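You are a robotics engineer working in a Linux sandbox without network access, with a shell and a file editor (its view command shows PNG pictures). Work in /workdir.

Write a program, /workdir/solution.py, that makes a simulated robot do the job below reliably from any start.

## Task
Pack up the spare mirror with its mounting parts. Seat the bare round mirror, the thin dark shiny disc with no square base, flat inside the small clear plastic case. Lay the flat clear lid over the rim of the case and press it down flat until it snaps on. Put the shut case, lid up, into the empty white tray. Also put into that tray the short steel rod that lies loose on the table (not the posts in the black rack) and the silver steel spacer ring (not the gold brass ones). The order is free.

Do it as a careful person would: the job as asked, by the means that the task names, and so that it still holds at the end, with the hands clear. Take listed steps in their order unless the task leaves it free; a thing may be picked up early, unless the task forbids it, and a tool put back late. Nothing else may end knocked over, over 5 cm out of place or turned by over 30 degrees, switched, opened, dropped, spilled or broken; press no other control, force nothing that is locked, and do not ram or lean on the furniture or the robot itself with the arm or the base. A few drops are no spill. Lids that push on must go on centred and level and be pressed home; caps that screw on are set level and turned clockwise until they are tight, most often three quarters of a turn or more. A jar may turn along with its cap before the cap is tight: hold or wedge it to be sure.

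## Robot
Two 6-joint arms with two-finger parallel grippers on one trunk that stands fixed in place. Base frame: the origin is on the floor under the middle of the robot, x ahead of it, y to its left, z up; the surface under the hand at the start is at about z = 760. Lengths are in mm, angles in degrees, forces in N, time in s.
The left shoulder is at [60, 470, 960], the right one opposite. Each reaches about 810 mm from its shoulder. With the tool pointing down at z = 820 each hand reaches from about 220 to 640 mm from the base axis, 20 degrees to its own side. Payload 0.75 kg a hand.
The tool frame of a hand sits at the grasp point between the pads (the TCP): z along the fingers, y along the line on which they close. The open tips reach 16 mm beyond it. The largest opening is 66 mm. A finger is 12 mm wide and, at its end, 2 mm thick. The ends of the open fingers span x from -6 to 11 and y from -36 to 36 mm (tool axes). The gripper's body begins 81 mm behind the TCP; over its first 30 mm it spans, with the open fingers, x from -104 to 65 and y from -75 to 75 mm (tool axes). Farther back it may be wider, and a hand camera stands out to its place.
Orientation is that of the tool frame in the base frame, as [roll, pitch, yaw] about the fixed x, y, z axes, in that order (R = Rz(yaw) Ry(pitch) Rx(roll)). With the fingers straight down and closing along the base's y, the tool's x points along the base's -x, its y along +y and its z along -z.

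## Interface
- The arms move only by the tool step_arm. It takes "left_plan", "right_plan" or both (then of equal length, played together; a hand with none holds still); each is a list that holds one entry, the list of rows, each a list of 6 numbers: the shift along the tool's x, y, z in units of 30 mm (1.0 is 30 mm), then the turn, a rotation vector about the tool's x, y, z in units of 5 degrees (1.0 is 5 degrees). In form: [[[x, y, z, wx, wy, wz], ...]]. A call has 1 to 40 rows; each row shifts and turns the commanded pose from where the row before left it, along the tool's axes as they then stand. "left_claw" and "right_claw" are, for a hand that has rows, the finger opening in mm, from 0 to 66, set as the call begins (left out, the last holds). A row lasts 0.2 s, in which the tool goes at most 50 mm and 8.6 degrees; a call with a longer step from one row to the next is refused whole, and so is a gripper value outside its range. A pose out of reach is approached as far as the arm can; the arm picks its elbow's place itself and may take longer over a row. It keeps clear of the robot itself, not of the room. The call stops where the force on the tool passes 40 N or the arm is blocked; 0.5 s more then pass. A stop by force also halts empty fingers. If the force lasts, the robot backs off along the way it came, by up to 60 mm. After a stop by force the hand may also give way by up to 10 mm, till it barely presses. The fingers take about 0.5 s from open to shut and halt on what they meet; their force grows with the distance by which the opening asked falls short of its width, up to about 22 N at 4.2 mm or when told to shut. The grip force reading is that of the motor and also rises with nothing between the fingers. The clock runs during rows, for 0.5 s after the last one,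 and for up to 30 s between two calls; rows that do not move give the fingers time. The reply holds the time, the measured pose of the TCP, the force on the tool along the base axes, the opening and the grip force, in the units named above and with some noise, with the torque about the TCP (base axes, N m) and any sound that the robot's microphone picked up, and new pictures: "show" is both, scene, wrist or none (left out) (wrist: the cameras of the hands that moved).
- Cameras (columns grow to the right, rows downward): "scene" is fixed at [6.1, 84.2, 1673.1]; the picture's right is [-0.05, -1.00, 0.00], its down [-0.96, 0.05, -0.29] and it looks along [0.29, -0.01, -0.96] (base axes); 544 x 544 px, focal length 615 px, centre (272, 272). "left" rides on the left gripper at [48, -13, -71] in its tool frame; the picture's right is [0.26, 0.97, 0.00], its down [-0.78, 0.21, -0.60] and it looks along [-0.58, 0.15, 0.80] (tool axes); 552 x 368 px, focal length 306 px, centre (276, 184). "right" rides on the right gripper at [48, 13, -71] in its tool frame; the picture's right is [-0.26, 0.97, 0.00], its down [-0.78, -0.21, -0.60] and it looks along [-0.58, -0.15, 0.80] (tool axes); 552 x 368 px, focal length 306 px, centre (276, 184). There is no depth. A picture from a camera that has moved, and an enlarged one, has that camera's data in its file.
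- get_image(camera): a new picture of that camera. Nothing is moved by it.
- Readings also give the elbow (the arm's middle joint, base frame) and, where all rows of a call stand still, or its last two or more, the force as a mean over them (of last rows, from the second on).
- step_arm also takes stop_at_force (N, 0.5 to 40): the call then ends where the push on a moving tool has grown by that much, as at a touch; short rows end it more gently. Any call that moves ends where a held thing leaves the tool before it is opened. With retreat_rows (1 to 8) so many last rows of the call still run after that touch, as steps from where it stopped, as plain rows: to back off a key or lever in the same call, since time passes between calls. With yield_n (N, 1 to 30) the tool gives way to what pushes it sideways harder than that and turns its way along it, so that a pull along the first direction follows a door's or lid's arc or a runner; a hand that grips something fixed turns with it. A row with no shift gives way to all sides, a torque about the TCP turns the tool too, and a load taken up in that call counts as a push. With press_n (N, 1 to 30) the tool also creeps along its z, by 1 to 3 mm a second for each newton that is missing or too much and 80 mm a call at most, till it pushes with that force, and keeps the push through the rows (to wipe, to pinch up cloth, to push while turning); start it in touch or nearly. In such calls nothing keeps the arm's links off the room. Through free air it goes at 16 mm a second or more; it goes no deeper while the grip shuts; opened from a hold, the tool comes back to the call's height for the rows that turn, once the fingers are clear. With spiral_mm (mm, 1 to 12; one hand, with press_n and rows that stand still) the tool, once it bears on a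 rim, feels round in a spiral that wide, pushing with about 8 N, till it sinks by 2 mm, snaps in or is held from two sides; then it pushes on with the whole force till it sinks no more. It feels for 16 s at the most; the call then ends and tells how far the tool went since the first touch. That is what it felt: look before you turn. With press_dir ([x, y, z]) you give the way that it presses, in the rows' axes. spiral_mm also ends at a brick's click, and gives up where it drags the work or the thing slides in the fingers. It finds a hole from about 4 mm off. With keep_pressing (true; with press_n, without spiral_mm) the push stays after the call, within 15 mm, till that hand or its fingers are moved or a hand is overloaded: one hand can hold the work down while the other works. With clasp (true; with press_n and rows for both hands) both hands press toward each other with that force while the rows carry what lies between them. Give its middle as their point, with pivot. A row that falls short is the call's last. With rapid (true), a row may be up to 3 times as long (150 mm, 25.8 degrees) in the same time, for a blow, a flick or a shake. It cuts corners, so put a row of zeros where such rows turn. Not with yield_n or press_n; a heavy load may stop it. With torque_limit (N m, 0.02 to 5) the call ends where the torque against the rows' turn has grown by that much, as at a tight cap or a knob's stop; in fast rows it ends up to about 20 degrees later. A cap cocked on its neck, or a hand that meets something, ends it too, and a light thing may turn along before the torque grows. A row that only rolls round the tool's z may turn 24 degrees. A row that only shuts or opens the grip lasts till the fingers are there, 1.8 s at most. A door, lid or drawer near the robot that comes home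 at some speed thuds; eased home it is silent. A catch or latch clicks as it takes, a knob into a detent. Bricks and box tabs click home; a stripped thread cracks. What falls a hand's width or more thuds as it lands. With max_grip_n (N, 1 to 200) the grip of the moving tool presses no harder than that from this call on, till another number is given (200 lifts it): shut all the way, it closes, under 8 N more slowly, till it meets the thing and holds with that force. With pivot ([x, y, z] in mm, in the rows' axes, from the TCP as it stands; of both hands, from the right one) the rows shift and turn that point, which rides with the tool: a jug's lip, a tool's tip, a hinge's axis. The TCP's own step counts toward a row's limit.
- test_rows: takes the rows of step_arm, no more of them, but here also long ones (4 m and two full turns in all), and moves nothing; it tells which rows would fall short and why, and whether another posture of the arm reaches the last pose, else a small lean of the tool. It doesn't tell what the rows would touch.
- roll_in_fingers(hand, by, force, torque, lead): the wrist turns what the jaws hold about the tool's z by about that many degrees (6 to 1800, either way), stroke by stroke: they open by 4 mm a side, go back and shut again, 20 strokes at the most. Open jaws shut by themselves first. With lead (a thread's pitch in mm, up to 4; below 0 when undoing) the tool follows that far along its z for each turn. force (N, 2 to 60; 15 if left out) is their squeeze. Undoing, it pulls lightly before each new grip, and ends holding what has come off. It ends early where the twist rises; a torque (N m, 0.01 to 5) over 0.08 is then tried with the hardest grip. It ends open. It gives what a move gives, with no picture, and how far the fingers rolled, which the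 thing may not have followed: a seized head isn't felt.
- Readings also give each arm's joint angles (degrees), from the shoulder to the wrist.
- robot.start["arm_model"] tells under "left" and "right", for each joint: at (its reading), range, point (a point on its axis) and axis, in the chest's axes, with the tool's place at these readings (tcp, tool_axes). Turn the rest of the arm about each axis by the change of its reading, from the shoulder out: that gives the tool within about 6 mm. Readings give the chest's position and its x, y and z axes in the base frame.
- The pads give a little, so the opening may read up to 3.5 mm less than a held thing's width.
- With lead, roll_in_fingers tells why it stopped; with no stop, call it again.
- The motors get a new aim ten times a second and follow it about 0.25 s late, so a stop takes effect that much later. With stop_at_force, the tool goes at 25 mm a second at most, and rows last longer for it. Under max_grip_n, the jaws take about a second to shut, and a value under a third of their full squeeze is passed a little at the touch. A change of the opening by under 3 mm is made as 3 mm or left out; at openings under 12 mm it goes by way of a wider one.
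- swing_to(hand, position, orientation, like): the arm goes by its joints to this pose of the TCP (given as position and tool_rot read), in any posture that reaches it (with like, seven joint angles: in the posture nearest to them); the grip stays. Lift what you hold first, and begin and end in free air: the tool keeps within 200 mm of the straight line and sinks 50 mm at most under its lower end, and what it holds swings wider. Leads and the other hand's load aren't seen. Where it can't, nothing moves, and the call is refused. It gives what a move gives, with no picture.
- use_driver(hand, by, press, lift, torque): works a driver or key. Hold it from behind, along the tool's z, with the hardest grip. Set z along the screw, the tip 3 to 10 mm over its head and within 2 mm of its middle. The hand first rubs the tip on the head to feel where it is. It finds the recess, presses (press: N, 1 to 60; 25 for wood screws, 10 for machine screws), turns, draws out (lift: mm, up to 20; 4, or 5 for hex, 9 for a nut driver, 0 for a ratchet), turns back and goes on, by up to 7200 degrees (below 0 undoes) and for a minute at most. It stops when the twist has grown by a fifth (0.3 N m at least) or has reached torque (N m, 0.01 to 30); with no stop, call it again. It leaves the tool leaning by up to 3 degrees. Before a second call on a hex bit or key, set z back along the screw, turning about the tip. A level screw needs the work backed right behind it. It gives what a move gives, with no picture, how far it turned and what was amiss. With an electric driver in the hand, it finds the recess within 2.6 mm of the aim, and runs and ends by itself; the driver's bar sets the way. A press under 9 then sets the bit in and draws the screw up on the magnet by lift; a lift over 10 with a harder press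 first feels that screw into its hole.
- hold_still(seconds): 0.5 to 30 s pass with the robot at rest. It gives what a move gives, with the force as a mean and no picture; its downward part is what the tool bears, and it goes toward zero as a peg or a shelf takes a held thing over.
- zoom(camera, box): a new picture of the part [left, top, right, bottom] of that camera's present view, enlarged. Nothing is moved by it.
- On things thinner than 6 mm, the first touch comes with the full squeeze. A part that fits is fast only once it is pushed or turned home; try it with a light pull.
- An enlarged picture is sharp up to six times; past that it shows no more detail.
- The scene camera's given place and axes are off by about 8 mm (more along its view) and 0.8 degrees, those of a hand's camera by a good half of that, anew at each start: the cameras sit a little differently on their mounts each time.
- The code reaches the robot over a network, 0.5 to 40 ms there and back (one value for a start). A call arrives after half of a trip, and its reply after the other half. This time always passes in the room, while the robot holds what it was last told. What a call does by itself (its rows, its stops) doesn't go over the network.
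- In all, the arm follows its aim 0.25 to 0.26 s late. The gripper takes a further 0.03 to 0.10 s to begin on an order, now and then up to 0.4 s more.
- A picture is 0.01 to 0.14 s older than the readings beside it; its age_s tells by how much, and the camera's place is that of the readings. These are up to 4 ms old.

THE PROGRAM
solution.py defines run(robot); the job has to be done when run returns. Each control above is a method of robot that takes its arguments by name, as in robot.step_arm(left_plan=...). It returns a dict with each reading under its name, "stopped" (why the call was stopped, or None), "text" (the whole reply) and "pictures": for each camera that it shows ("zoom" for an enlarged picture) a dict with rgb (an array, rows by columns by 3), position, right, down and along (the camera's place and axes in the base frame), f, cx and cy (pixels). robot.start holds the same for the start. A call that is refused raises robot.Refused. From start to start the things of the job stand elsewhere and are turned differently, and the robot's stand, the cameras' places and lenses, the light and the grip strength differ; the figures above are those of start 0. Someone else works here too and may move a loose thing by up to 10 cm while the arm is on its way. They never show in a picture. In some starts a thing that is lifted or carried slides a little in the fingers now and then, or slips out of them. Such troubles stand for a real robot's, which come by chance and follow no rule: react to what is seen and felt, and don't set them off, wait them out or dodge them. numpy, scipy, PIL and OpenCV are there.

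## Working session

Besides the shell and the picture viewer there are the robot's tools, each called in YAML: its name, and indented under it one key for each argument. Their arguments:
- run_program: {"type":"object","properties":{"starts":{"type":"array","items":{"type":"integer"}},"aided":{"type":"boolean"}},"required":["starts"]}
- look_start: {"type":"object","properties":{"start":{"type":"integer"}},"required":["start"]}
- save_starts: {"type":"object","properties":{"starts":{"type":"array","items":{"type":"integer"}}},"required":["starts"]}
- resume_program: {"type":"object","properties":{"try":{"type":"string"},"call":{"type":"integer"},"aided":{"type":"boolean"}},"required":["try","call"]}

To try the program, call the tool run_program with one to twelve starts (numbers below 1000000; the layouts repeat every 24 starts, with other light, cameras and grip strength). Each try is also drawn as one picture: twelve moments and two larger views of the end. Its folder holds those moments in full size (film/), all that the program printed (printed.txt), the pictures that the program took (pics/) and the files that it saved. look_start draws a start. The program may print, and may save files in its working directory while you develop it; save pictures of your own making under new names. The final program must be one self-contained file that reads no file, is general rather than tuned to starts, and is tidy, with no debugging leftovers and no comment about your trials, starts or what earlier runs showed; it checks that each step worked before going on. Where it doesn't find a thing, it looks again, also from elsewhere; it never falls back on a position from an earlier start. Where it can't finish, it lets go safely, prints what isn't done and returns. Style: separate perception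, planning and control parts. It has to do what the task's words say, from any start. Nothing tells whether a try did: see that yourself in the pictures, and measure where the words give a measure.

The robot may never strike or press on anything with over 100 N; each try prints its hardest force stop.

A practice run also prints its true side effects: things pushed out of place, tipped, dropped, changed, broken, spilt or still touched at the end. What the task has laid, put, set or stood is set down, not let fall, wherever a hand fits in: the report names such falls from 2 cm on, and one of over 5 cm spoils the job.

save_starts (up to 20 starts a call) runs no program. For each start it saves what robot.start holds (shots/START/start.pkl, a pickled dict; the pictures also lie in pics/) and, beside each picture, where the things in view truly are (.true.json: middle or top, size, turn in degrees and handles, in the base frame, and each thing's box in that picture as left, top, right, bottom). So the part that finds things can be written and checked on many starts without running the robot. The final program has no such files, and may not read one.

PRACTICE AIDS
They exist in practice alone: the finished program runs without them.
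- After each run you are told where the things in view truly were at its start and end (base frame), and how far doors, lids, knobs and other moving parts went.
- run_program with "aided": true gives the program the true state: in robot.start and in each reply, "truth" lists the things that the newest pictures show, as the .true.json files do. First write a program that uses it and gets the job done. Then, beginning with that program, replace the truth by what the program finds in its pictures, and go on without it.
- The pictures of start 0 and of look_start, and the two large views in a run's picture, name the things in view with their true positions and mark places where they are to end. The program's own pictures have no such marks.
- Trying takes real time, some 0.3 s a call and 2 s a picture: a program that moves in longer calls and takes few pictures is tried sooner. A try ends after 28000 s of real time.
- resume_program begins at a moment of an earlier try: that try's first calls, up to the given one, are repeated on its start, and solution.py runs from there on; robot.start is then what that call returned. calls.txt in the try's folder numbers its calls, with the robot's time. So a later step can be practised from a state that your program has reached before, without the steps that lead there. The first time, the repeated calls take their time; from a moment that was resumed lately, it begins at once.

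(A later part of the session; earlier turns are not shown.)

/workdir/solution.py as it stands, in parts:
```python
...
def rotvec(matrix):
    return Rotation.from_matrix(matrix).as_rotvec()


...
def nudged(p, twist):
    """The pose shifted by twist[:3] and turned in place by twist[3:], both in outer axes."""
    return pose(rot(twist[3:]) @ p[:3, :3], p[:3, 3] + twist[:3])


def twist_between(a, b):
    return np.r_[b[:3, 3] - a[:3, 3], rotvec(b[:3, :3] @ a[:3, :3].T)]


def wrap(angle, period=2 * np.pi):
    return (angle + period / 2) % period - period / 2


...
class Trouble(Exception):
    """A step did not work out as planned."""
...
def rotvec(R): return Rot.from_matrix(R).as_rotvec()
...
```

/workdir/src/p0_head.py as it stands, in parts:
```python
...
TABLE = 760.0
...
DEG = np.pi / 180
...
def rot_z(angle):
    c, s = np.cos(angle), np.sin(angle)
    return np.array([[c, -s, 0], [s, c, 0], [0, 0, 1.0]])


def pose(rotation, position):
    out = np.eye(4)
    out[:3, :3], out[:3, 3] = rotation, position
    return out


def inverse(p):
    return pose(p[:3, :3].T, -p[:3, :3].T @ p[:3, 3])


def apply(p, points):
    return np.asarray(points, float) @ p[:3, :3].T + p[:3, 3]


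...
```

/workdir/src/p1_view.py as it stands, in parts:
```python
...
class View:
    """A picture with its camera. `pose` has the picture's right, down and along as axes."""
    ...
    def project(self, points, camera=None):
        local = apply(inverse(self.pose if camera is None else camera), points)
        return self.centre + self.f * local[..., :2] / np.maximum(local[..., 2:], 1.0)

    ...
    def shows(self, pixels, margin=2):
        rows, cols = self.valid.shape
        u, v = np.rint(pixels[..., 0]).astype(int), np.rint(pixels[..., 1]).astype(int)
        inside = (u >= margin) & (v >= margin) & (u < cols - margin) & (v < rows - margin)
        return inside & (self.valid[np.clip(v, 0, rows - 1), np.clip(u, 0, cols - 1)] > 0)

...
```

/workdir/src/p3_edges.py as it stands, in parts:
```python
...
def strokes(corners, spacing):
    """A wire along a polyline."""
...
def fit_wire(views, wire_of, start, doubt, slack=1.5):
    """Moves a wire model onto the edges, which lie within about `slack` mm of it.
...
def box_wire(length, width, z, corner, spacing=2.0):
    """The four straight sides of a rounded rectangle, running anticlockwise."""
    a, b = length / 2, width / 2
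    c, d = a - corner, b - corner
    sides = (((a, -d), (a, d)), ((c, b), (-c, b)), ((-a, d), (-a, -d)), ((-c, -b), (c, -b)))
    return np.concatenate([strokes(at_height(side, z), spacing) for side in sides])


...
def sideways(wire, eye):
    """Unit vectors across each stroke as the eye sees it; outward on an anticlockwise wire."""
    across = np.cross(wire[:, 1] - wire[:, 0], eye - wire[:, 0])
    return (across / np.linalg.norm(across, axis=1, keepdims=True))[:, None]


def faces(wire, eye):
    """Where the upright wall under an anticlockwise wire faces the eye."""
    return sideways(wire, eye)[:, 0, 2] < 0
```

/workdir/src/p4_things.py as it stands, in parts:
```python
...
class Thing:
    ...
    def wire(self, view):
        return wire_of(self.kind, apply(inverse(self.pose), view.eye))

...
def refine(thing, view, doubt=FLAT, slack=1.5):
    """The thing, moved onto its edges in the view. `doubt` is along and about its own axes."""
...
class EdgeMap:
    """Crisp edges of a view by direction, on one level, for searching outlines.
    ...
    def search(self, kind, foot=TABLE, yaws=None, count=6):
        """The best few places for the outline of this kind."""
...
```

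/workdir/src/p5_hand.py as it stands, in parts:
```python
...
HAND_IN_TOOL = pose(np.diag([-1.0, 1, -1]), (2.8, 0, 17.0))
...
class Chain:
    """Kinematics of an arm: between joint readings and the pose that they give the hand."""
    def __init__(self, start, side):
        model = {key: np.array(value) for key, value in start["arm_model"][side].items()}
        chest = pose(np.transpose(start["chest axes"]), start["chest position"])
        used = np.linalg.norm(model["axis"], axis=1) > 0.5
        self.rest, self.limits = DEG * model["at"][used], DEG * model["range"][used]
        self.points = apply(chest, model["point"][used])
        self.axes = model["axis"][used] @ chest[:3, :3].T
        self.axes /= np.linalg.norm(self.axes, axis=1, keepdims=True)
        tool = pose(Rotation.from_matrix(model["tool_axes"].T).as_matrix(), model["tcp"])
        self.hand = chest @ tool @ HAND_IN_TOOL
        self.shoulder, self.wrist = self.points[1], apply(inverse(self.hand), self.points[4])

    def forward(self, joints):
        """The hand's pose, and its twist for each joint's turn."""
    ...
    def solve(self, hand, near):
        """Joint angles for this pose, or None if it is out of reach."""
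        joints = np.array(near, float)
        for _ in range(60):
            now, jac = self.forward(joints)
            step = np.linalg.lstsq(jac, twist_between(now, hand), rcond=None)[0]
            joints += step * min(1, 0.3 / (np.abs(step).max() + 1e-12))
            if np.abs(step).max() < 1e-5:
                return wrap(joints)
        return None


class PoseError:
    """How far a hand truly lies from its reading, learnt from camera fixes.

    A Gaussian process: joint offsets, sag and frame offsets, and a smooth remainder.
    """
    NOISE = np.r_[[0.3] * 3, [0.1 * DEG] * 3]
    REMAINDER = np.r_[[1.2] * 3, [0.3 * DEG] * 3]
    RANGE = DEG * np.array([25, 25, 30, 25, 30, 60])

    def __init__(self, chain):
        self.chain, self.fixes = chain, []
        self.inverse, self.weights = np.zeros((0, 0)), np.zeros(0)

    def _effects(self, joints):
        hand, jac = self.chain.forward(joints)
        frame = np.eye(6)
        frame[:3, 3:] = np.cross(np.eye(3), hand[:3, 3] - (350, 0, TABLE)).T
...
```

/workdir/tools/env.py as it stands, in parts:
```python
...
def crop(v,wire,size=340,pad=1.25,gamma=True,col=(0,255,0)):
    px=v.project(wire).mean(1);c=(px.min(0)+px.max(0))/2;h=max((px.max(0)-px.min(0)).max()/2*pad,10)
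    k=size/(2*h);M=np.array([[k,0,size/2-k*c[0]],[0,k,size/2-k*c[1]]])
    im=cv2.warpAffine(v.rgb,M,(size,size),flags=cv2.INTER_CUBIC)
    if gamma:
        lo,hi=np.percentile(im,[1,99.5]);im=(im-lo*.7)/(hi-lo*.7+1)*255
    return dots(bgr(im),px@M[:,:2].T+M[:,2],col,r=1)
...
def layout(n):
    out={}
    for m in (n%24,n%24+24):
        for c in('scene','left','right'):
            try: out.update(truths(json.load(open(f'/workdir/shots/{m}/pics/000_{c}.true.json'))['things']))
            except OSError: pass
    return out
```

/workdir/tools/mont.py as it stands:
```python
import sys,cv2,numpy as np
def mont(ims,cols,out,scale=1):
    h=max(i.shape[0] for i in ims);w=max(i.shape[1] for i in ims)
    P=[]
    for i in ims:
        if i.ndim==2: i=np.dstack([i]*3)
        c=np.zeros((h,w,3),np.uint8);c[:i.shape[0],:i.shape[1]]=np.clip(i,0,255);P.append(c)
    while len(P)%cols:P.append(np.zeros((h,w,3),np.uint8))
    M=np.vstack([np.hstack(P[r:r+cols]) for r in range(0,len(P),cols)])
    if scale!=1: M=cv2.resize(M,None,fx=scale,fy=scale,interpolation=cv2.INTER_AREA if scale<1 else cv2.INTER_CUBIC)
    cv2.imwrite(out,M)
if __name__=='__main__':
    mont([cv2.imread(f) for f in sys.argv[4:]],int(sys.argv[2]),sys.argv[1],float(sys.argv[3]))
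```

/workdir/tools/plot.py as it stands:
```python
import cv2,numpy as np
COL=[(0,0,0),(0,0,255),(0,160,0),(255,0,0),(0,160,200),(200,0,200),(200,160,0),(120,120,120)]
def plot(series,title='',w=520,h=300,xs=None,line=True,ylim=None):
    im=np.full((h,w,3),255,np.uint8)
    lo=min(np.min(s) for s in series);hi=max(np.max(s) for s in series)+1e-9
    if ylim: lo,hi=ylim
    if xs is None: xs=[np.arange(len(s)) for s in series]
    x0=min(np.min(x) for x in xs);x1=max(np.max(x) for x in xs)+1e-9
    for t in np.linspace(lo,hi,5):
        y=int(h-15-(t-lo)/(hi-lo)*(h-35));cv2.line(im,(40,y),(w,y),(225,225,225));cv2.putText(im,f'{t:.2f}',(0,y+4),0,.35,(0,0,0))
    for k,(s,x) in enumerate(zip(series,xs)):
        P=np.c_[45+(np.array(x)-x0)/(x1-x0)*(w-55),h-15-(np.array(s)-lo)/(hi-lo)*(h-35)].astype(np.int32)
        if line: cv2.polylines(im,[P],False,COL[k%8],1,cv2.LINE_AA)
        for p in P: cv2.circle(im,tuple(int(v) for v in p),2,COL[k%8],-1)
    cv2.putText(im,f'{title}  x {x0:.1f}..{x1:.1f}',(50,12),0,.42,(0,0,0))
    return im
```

View /workdir/v/b.png

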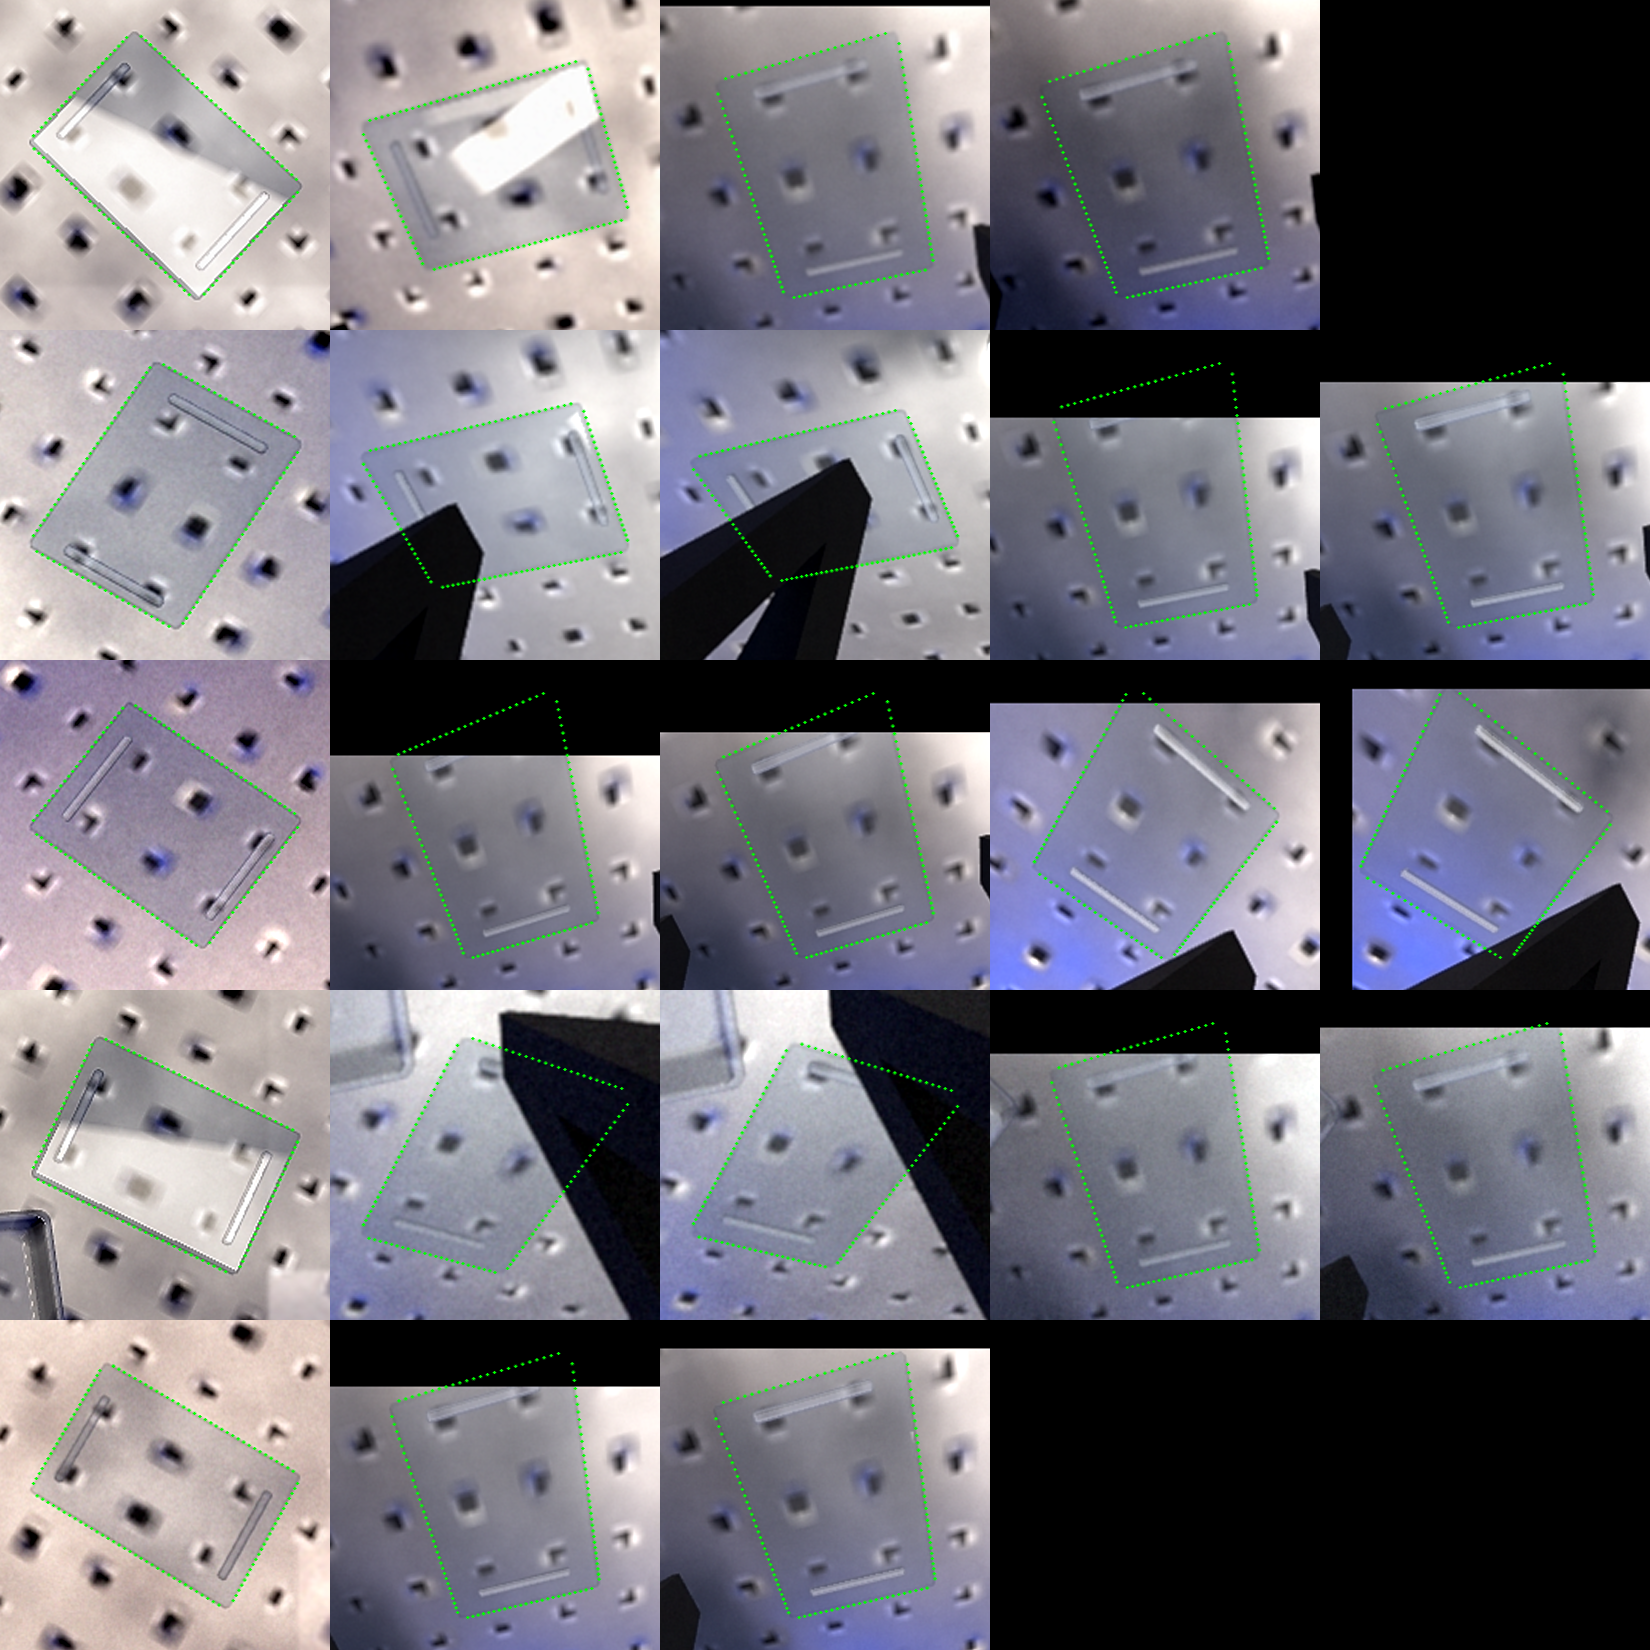

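View /workdir/v/a.png

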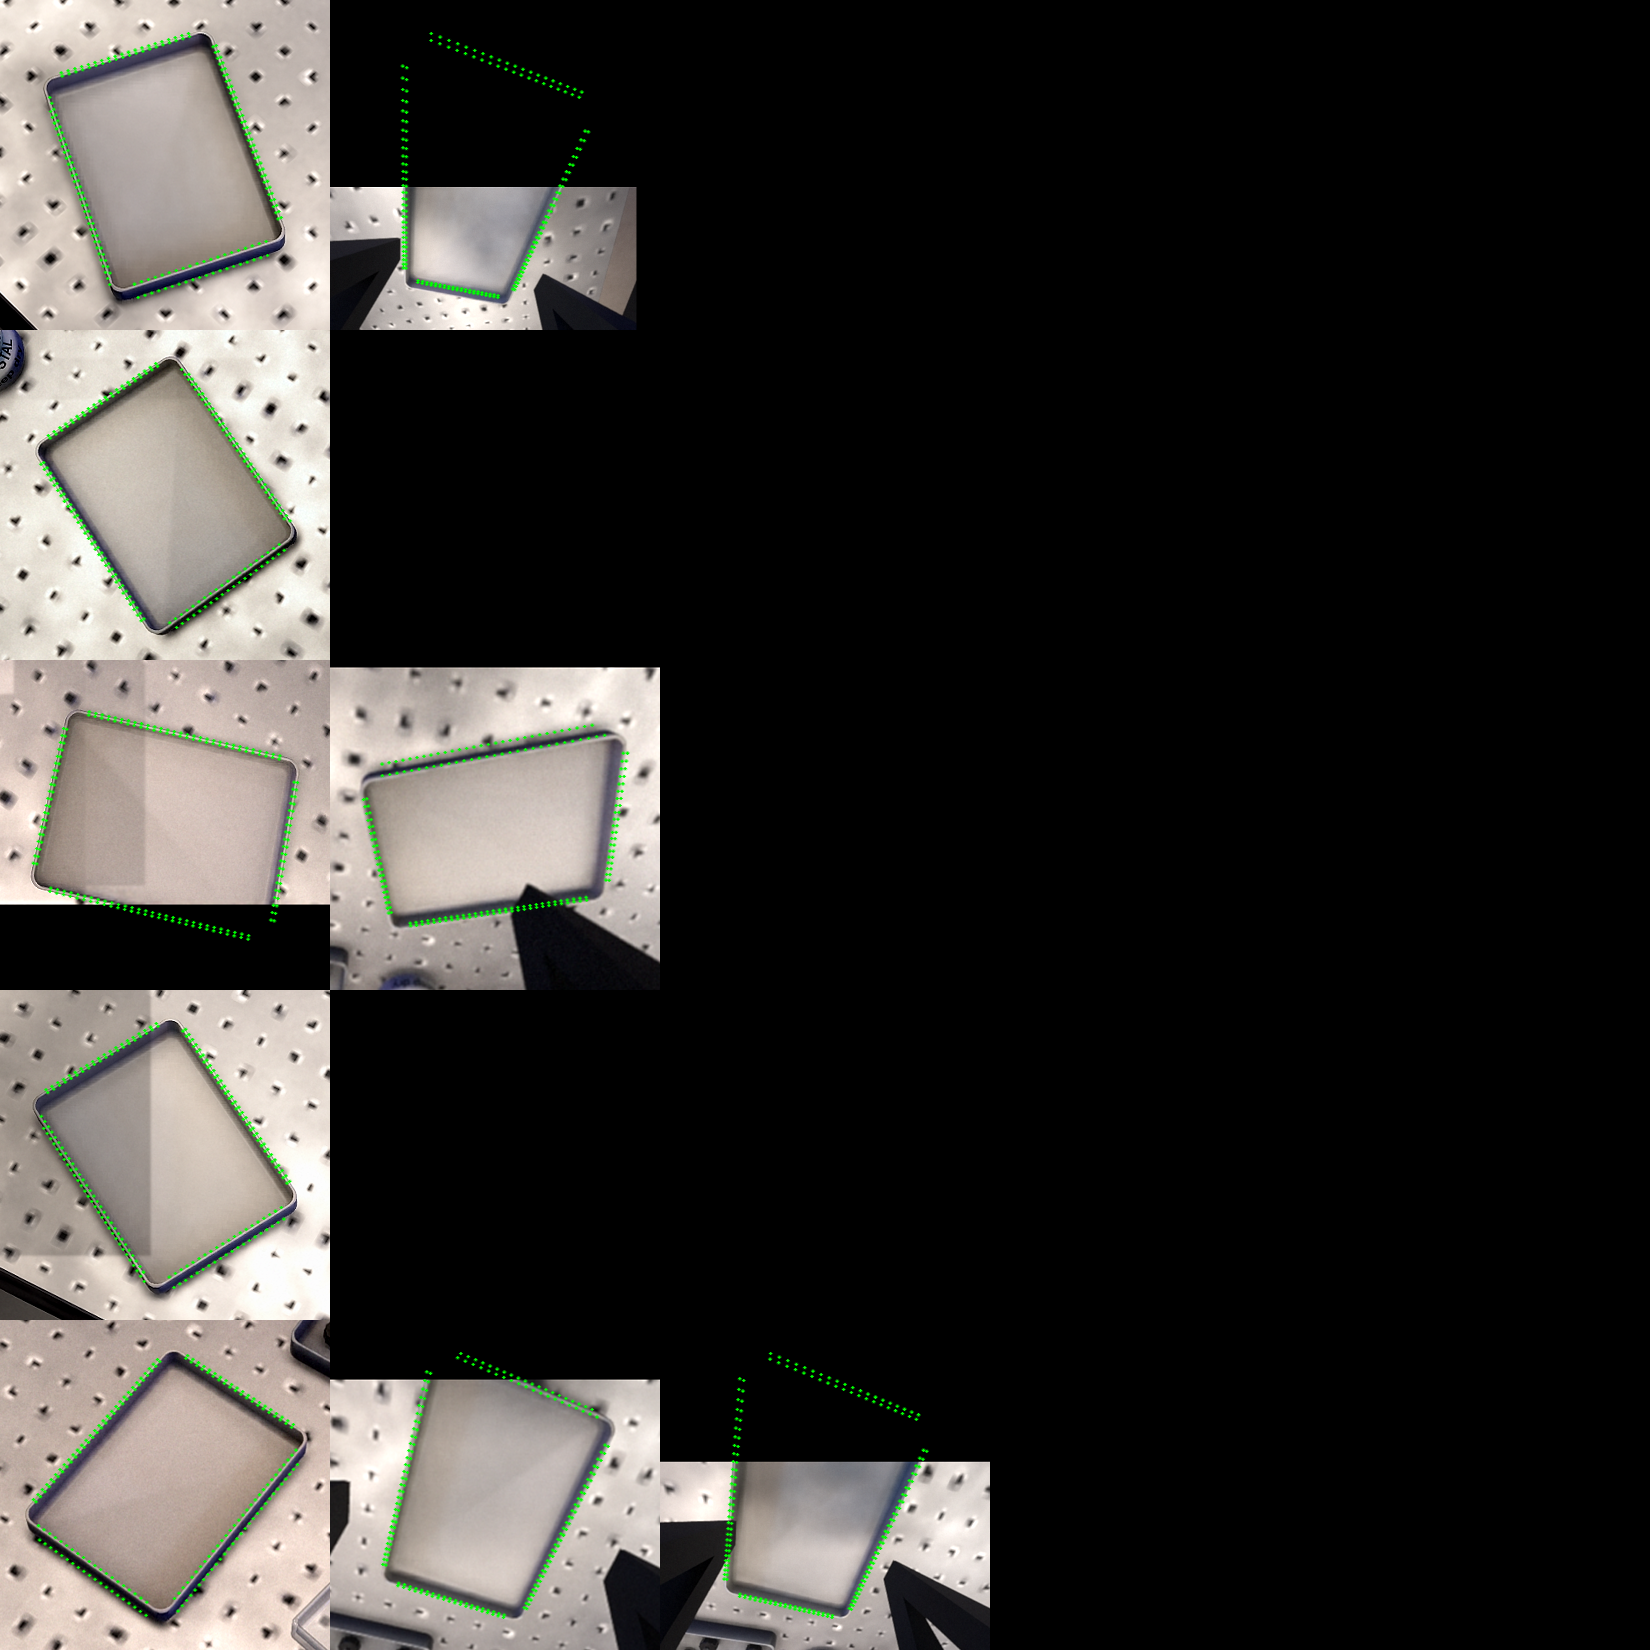

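```bash
cd /workdir; cat > /tmp/b4.py <<'E'
exec(open('tools/env.py').read())
def mk(d):
    v=View.__new__(View);v.__dict__.update(d);return v
D=pickle.load(open('/tmp/views.pkl','rb'));ims=[]
def box(k,x,P,v):
    eye=apply(inverse(P),v.eye)
    base=box_wire(k.length,k.width,0,0.09*k.length,k.length/35);f=faces(base+(0,0,k.height/2),eye)
    rim=base*[x[0]/k.length,x[1]/k.width,0]+[0,0,x[2]];bot=base*[x[4]/k.length,x[5]/k.width,0]+[0,0,1.0]
    flo=base*[x[6]/k.length,x[7]/k.width,0]+[0,0,x[8]]
    s=sideways(rim,eye)
    return np.concatenate([rim+x[3]*s,rim-x[3]*s,bot[f],flo[~f]])
def ribs(k,x,P,v):
    eye=apply(inverse(P),v.eye)
    b0=box_wire(72,52,0,2)*[x[0]/72,x[1]/52,0];f=faces(box_wire(72,52,6,2),eye)
    W=[np.where(f[:,None,None],b0+[0,0,x[3]],b0+[0,0,x[2]])]
    for s in(-1,1):
        w=strokes([[s*x[4],-14,x[5]],[s*x[4],14,x[5]]],2)
        W+=[w+x[6]*sideways(w,eye),w-x[6]*sideways(w,eye)]
    return np.concatenate(W)
for k,fn,x0,d in [(TRAY,box,[148,108,17,1.2,143,103,139,99,3],[1,1,1,.3,3,3,3,3,1]),(CASE,box,[67,47,20.5,1.5,70,50,63,43,4],[1,1,1,.3,1,1,1,1,1]),(LID,ribs,[72,52,6.6,4.4,29.7,2,1.4],[1,1,1,1,1,2,.5])]:
  for n,(sv,V) in D.items():
    sv=mk(sv);t=layout(n)[k];r=k.length/2+30
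    t=refine(EdgeMap(sv,t.xy-r,t.xy+r,TABLE+k.height).search(k,yaws=t.yaw+np.arange(-6,7,2)*DEG,count=1)[0],sv)
    vs=[sv]+[mk(v) for h,tag,v,T in V if k.name not in T or np.linalg.norm(T[k.name][:2,3]-layout(n)[k].xy)<2]
    vs=[v for v in vs if v is sv or (v.shows(v.project(apply(t.pose,t.wire(v)).mean(1))).mean()>0.3 and np.linalg.norm(v.eye[:2]-t.xy)<200)]
    W=lambda x,v:apply(t.pose@pose(rot_z(x[2]),[x[0],x[1],0]),fn(k,x[3:],t.pose,v))
    x=np.r_[0,0,0,x0];ref={}
    n0={id(v):len(W(x,v)) for v in vs}
    for sl in(2,1.2,.8): x,s=fit_wire(vs,W,x,np.r_[1,1,.02,d],sl)
    print(k.name,n,len(vs),x,round(s,2))
    if n in(21,5): ims+=[crop(v,W(x,v),size=400,pad=1.05) for v in (vs+vs)[:1]+vs[-1:]]
mont(ims,4,'v/a.png')
E
python3 /tmp/b4.py
```

```text
tray 3 5 [ -0.61   0.44   0.   148.5  107.77  16.2    0.   143.6  107.35 145.06 105.33   4.79] 1.0
tray 5 4 [  0.15   0.15  -0.   146.8  107.12  16.97  -0.   144.16 106.27 144.85 104.59   5.5 ] 1.0
tray 7 4 [ -0.08  -0.64  -0.   146.65 108.14  17.26  -0.   143.    99.98 144.94 107.43   3.91] 0.99
tray 15 4 [  1.38  -0.24  -0.   148.04 106.55  17.7   -0.   137.84 108.15 147.68  98.73   4.12] 0.99
tray 21 8 [  0.62   1.29   0.   147.99 108.25  17.47  -0.   139.16  99.26 149.39 108.01   2.56] 0.98
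case 3 9 [ 0.27 -1.47  0.   64.96 46.9  21.34  0.   69.59 46.98 63.71 44.07  5.01] 0.99
case 5 7 [-0.67  1.56 -0.   67.22 46.91 21.32  0.   67.85 47.3  65.9  44.51  4.58] 1.0
case 7 8 [ 0.52 -0.42 -0.   67.14 47.05 21.74  1.15 69.16 49.4  63.29 43.31  4.58] 0.98
case 15 8 [-0.48 -0.21  0.   67.03 46.82 21.85  0.99 69.13 48.31 63.56 43.11  4.9 ] 0.99
case 21 9 [-0.32  0.31 -0.   67.   46.86 21.54  1.08 69.44 49.5  64.35 43.8   3.34] 0.99
lid 3 6 [ 0.11  0.15  0.   71.94 51.98  6.43  3.63 29.81  2.55  1.13] 0.99
lid 5 6 [ 0.2   0.18  0.   72.14 52.08  5.96  3.92 29.81  2.06  1.16] 1.0
lid 7 10 [ 0.01 -0.09 -0.   72.66 52.2   5.92  6.43 29.7   2.56  1.05] 0.99
lid 15 8 [ 0.27  0.16  0.   72.07 52.03  6.17  3.8  29.8   2.3   1.03] 0.99
lid 21 6 [-0.04  0.17  0.   71.99 51.98  6.35  3.89 29.68  2.45  1.06] 0.99
```

```bash
cd /workdir; cat > src/p7_arm.py <<'E'


# --------------------------------------------------------------------------------------
# Control: one arm
# --------------------------------------------------------------------------------------

class Arm:
    """Moves a hand to true poses, against the joints' friction and the readings' errors."""
    # How far a joint's aim must lead it before it moves backward, and forward.
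    LEADS = DEG * np.array([[-0.17, -1.4, -0.4, -0.15, -0.25, -0.2],
                            [0.17, 0.9, 0.4, 0.15, 0.25, 0.2]])

    def __init__(self, robot, side):
        self.robot, self.side = robot, side
        self.chain = Chain(robot.start, side)
        self.error = PoseError(self.chain)
        self.joints, self.leads = self.chain.rest, self.LEADS.copy()
        self._read(robot.start)
        self.command, self.aim = self.reading, self.joints

    def _read(self, reply):
        side = self.side
        turn = Rotation.from_euler("xyz", reply[f"{side}_tool_rot"], degrees=True).as_matrix()
        self.reading = pose(turn, reply[f"{side}_position"]) @ HAND_IN_TOOL
        rough = DEG * np.array(reply[f"{side}_joint angles"])[self.chain.used]
        fine = self.chain.solve(self.reading, rough)
        self.joints = rough if fine is None else fine
        self.opening, self.force = reply[f"{side}_width"], np.array(reply[f"{side}_force"])

    @property
    def pose(self):
        """Where the hand truly is, as far as is known."""
        return nudged(self.reading, self.error.twist(self.joints))

    def joints_for(self, target):
        """Joint readings at which the hand truly has this pose; None if it is out of reach."""
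        joints = self.chain.posture(target)
        for _ in range(3):
            if joints is None:
                return None
            twist = self.error.twist(joints)
            joints = self.chain.solve(nudged(target, -twist), joints)
        return joints if joints is not None and self.chain.allows(joints) else None

    def _line(self, start, end, speed):
        """Joint angles along a straight line of the hand, eased at both ends."""
        a, b = self.chain.forward(start)[0], self.chain.forward(end)[0]
        twist = twist_between(a, b)
        size = max(np.linalg.norm(twist[:3]) / speed, np.abs(end - start).max() / (7 * DEG))
        path = []
        for share in (1 - np.cos(np.linspace(0, np.pi, int(1.6 * size) + 3)[1:])) / 2:
            rough = start + share * (end - start)
            turn = self.chain.forward(rough)[0][:3, :3]
            fine = self.chain.solve(pose(turn, a[:3, 3] + share * twist[:3]), rough)
            path.append(fine if fine is not None and self.chain.allows(fine) else rough)
        return path

    def _led(self, path):
        """Aims that lead each joint along the path by its friction, and the last directions."""
        lead, turned, aims = self.aim - path[0], np.zeros(6), []
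        anchor = path[0]
        for before, after in zip(path, path[1:]):
            moving = np.abs(after - anchor) > 0.03 * DEG
            turned = np.where(moving, np.sign(after - anchor), turned)
            anchor = np.where(moving, after, anchor)
            lead = np.where(moving, np.where(turned > 0, self.leads[1], self.leads[0]), lead)
            if not aims and np.abs(before + lead - self.aim).max() > 0.3 * DEG:
                aims.append(before + lead)
            aims.append(after + lead)
        return aims, turned

    def _rows(self, commands):
        rows = []
        for command in commands:
            whole = twist_between(self.command, command)
            count = int(max(np.linalg.norm(whole[:3]) / 46, np.linalg.norm(whole[3:]) / (8.2 * DEG))) + 1
            for _ in range(count):
                ahead = nudged(self.command, whole / count)
                step = HAND_IN_TOOL @ inverse(self.command) @ ahead @ inverse(HAND_IN_TOOL)
                rows.append(np.r_[step[:3, 3] / 30, rotvec(step[:3, :3]) / (5 * DEG)].tolist())
                self.command = ahead
        return rows

    def _step(self, rows, opening=None, **options):
        if opening is not None:
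            options[f"{self.side}_claw"] = float(np.clip(opening, 0, 66))
        reply = self.robot.step_arm(**{f"{self.side}_plan": [rows]}, **options)
        self._read(reply)
        return reply

    def move(self, *targets, speed=35.0, free=True, opening=None, show=None):
        """Goes in straight lines through these poses. `free` says that it touches nothing."""
        path = [self.joints]
        for target in targets:
            joints = self.joints_for(target)
            if joints is None:
                raise Trouble(f"the {self.side} arm cannot reach {target[:3, 3].round()}")
            path += self._line(path[-1], joints, speed)
        aims, turned = self._led(path)
        rows = self._rows([self.chain.forward(aim)[0] for aim in aims])
        self.aim = aims[-1]
        rows += [STILL] * bool(show)
        while rows:
            options = {"show": show} if show and len(rows) <= 40 else {}
            reply, rows = self._step(rows[:40], opening, **options), rows[40:]
            if reply["stopped"]:
                self.resync()
                raise Trouble(f"the {self.side} arm was stopped: {reply['stopped']}")
        if free:
            lead = self.aim - self.joints
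            for row, direction in enumerate((-1, 1)):
                went = (turned == direction) & (np.abs(self.joints - path[0]) > 0.05 * DEG)
                self.leads[row] += LEARN * went * (lead - self.leads[row])
            self.leads = np.clip(self.leads, self.LEADS - 0.6 * DEG, self.LEADS + 0.6 * DEG)
        self.last = dict(turned=turned, goal=path[-1], start=path[0], n=len(aims))  # DEV
        return reply

    def resync(self):
        self.command, self.aim = self.reading, self.joints


STILL = [0.0] * 6
LEARN = 0.6
E
python3 - <<'E'
import re
s=open('/workdir/src/p5_hand.py').read()
s=s.replace("""        used = np.linalg.norm(model["axis"], axis=1) > 0.5
""","""        self.used = used = np.linalg.norm(model["axis"], axis=1) > 0.5
""")
s=s.replace("""        return None


class PoseError""","""        return None

    def posture(self, hand):
        \"\"\"Joint angles for this pose in the arm's usual posture, or None.\"\"\"
        def bearing(p):
            return np.angle((apply(p, self.wrist) - self.shoulder)[:2] @ [1, 1j])

        near = self.rest.copy()
        near[0] += wrap(bearing(hand) - bearing(self.hand)) * self.axes[0, 2]
        rough, jac = self.forward(near)
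        near[5] += twist_between(rough, hand)[3:] @ jac[3:, 5]
        return self.solve(hand, near)

    def allows(self, joints):
        margin = 8 * DEG
        return bool(np.all((joints > self.limits[:, 0] + margin) & (joints < self.limits[:, 1] - margin)))


class PoseError""")
open('/workdir/src/p5_hand.py','w').write(s)
E
cat > exp/e1.py <<'E'

import pickle
def run(robot):
    np.set_printoptions(precision=2,suppress=True,linewidth=200)
    LOG=[]
    A={h:Arm(robot,h) for h in('left','right')}
    P=lambda x,y,z,yaw=0:pose(rot_z(yaw*DEG),[x,y,z])
    A['left'].move(P(300,500,1000));A['right'].move(P(300,-460,1000))
    rng=np.random.default_rng(0)
    for h,sg in(('right',-1),('left',1)):
        a=A[h]
        def go(T,tag,**k):
            r=a.move(T,**k);e=twist_between(T,a.pose)
            LOG.append(dict(h=h,tag=tag,T=T,e=e,q=a.joints,aim=a.aim,**a.last,force=a.force))
            print(h[0],f'{tag:8s}',e/np.r_[1,1,1,[DEG]*3],'lead',(a.aim-a.joints)/DEG,a.last['turned'].astype(int),a.last['n'])
        for x,y,yaw in [(350,140,-90),(300,0,20),(420,60,-40),(250,200,60),(330,20,0)]:
            T=lambda z,dx=0:P(x,sg*y,z,yaw)@P(dx,0,0)
            go(T(860,-20),'hover');go(T(828),'near',speed=15);go(T(820),'down',speed=4);go(T(820),'fix',speed=4);go(T(820),'fix',speed=4);go(T(860),'lift',speed=15)
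        a.move(P(300,sg*460,1000))
    pickle.dump(LOG,open('log.pkl','wb'))
E
cat > tools/build.sh <<'E'
#!/bin/bash
# build.sh extra.py...: solution.py = src + extras
cd /workdir; cat src/p*.py "$@" > solution.py; python3 -m py_compile solution.py && wc -l solution.py
E
chmod +x tools/build.sh; tools/build.sh exp/e1.py
```

```text
932 solution.py
```

run_program:
  starts: [0]
  aided: true

```text
start 0: the program ran to its end; ended at 145 s after 64 calls; force stops 0; side effects: none; picture: runs/009_start0/film.png
truly, at the start (base frame, mm): round mirror middle [259.0, -66.0, 763.0], turned -166.0 degrees; edge case top [337.0, 15.0, 764.0], turned -5.0 degrees; clear optics case middle [337.0, 15.0, 771.0], turned -5.0 degrees; drying tray top [353.0, 292.0, 761.0], turned -178.0 degrees; steel post middle [357.0, 162.0, 766.0], turned 91.0 degrees; drying tray middle [353.0, 292.0, 769.0], turned -178.0 degrees; steel spacer middle [225.0, 101.0, 765.0], turned -66.0 degrees; lid middle [535.0, 385.0, 943.0], turned -90.0 degrees; long optical post middle [510.0, -20.0, 803.0], turned -90.0 degrees; optics case lid middle [350.0, -140.0, 763.0], turned -90.0 degrees; short optical post middle [510.0, -60.0, 791.0], turned -90.0 degrees; deionised water bottle middle [535.0, 385.0, 854.0], turned -90.0 degrees; post rack middle [510.0, -80.0, 773.0], turned -90.0 degrees; lab beaker middle [535.0, 290.0, 807.0], turned -90.0 degrees; thumbscrew middle [508.0, 87.0, 775.0], turned -90.0 degrees; lid middle [520.0, 210.0, 810.0], turned -90.0 degrees
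truly, at the end (base frame, mm): round mirror middle [259.0, -66.0, 763.0], turned -166.0 degrees; edge case top [337.0, 15.0, 764.0], turned -5.0 degrees; clear optics case middle [337.0, 15.0, 771.0], turned -5.0 degrees; drying tray top [353.0, 292.0, 761.0], turned -178.0 degrees; steel post middle [357.0, 162.0, 766.0], turned 91.0 degrees; drying tray middle [353.0, 292.0, 769.0], turned -178.0 degrees; steel spacer middle [225.0, 101.0, 765.0], turned -66.0 degrees; lid middle [535.0, 385.0, 943.0], turned -90.0 degrees; deionised water bottle middle [535.0, 385.0, 854.0], turned -90.0 degrees; waveplate lever middle [564.0, -429.0, 854.0], turned to -0.0 degrees (shut 0.0, open 46.0); cured mirror middle [483.0, -400.0, 768.0], turned -98.0 degrees; hex key middle [485.0, -540.0, 762.0], turned -90.0 degrees; upper mirror knob middle [517.0, -232.0, 862.0], turned to 0.0 degrees (shut 0.0, open 120.0); lab beaker middle [535.0, 290.0, 807.0], turned -90.0 degrees; filter wheel middle [584.0, -618.0, 845.0], turned to 0.0 degrees (shut 0.0, open 270.0); lid middle [520.0, 210.0, 810.0], turned -90.0 degrees
truly, parts that move: upper mirror knob turns from 0 (shut) to 120 (open) degrees: 0 at the start, 0 to 0 on the way, 0 at the end; waveplate lever turns from 0 (shut) to 46 (open) degrees: -0 at the start, -0 to -0 on the way, -0 at the end; filter wheel turns from 0 (shut) to 270 (open) degrees: 0 at the start, 0 to 0 on the way, 0 at the end
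  0.56 -4.2   0.09  0.03  0.2 ] lead [-0.04 -0.03  0.6   0.76 -0.32  0.02] [-1  1  1  1 -1  1] 6
l fix      [ 0.02 -0.32 -1.49  0.15  0.16  0.1 ] lead [ 0.19 -1.81 -0.03  0.68 -0.16 -0.33] [ 1 -1 -1  0  1 -1] 4
l fix      [ 1.16  0.44 -1.62  0.32 -0.31 -0.1 ] lead [ 0.15 -1.74  0.88  0.54 -0.56 -0.4 ] [ 0 -1  1 -1 -1 -1] 3
l lift     [-2.12  0.7  -7.29  0.53  0.3  -0.1 ] lead [-0.21 -2.23 -0.52  0.73  0.27 -0.36] [-1 -1 -1  1  1 -1] 7
l hover    [-1.    1.34 -1.88  0.33  0.24 -0.  ] lead [-0.15  0.21 -0.6   0.39  0.02 -0.31] [-1  1 -1 -1  1 -1] 19
l near     [ 0.54 -1.77 -0.6  -0.22  0.05  0.1 ] lead [-0.16 -0.03  0.01  0.55 -0.59 -0.37] [-1  1 -1  1 -1 -1] 6
l down     [-0.51  0.91 -2.59  0.05  0.22  0.1 ] lead [-0.08  0.2   0.48  0.24 -0.33 -0.33] [ 0  1  1 -1 -1 -1] 6
l fix      [-1.07  0.48 -2.87  0.25  0.45 -0.2 ] lead [ 0.19 -2.38 -0.04  0.12 -0.19 -0.07] [ 1 -1 -1 -1  1  0] 4
l fix      [-0.95  0.26 -2.18  0.18  0.37 -0.2 ] lead [ 0.19 -2.31  0.76  0.13 -0.65  0.33] [ 0 -1  1 -1 -1  1] 4
l lift     [-2.37  0.13 -4.67  0.39  0.46 -0.3 ] lead [ 0.05 -2.39 -0.3   0.21 -0.1   0.26] [ 0 -1 -1 -1  1  1] 7
l hover    [ 1.16 -1.13  4.01 -0.44 -0.56 -0.1 ] lead [ 0.1  -1.4   0.71  0.53 -0.46  0.03] [ 1 -1  1 -1 -1  1] 27
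l near     [ 0.54  0.25  0.5  -0.05 -0.09  0.3 ] lead [-0.08  0.41  0.65  0.68 -0.44 -0.6 ] [-1  1  1  1 -1 -1] 7
l down     [ 0.2   0.77  0.8  -0.   -0.    0.1 ] lead [ 0.24  0.55  0.58  0.66 -0.56 -0.49] [ 1  1  1  1 -1 -1] 5
l fix      [-0.53  0.83 -1.    0.19  0.12  0.1 ] lead [ 0.13  0.36 -0.3   0.67 -0.53 -0.59] [ 1  1 -1  0 -1  0] 3
l fix      [ 1.41 -2.85  2.52 -0.76 -0.72  0.  ] lead [-0.05 -1.18 -0.26  0.87  0.09 -0.82] [ 0 -1 -1  0  0 -1] 3
l lift     [-0.36  0.88 -0.49 -0.32 -0.16 -0.1 ] lead [-0.03 -1.06 -0.75  0.58  0.49 -0.46] [-1 -1 -1  1  1 -1] 6
l hover    [-0.04  1.42 -2.21  0.4  -0.2  -0.1 ] lead [ 0.05  0.33 -0.84  0.8   0.38 -0.65] [ 1  1 -1 -1  1 -1] 15
l near     [ 0.09 -1.62 -0.91  0.2  -0.3  -0.5 ] lead [-0.3  -0.03 -0.19  0.99 -0.69 -0.47] [-1  1 -1  1 -1 -1] 6
l down     [ 0.87  1.42 -2.1   0.1   0.1   0.1 ] lead [-0.03  0.19  0.4   0.58 -0.43  0.18] [-1  1  1  1 -1  1] 5
l fix      [-0.16  2.64 -2.39  0.5   0.2   0.2 ] lead [ 0.18 -1.3  -0.66  0.54  0.19  0.01] [ 1 -1 -1 -1  1  1] 4
l fix      [ 1.43 -1.34  1.4  -0.2  -0.1  -0.3 ] lead [ 0.21 -1.29 -0.06  0.57 -0.67 -0.15] [ 1 -1 -1  1 -1 -1] 4
l lift     [ -1.88   3.8  -11.56   1.4    0.6    0.19] lead [ 0.1  -2.23 -0.66  0.78  0.19 -0.23] [ 1 -1 -1  0  1  1] 7
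```

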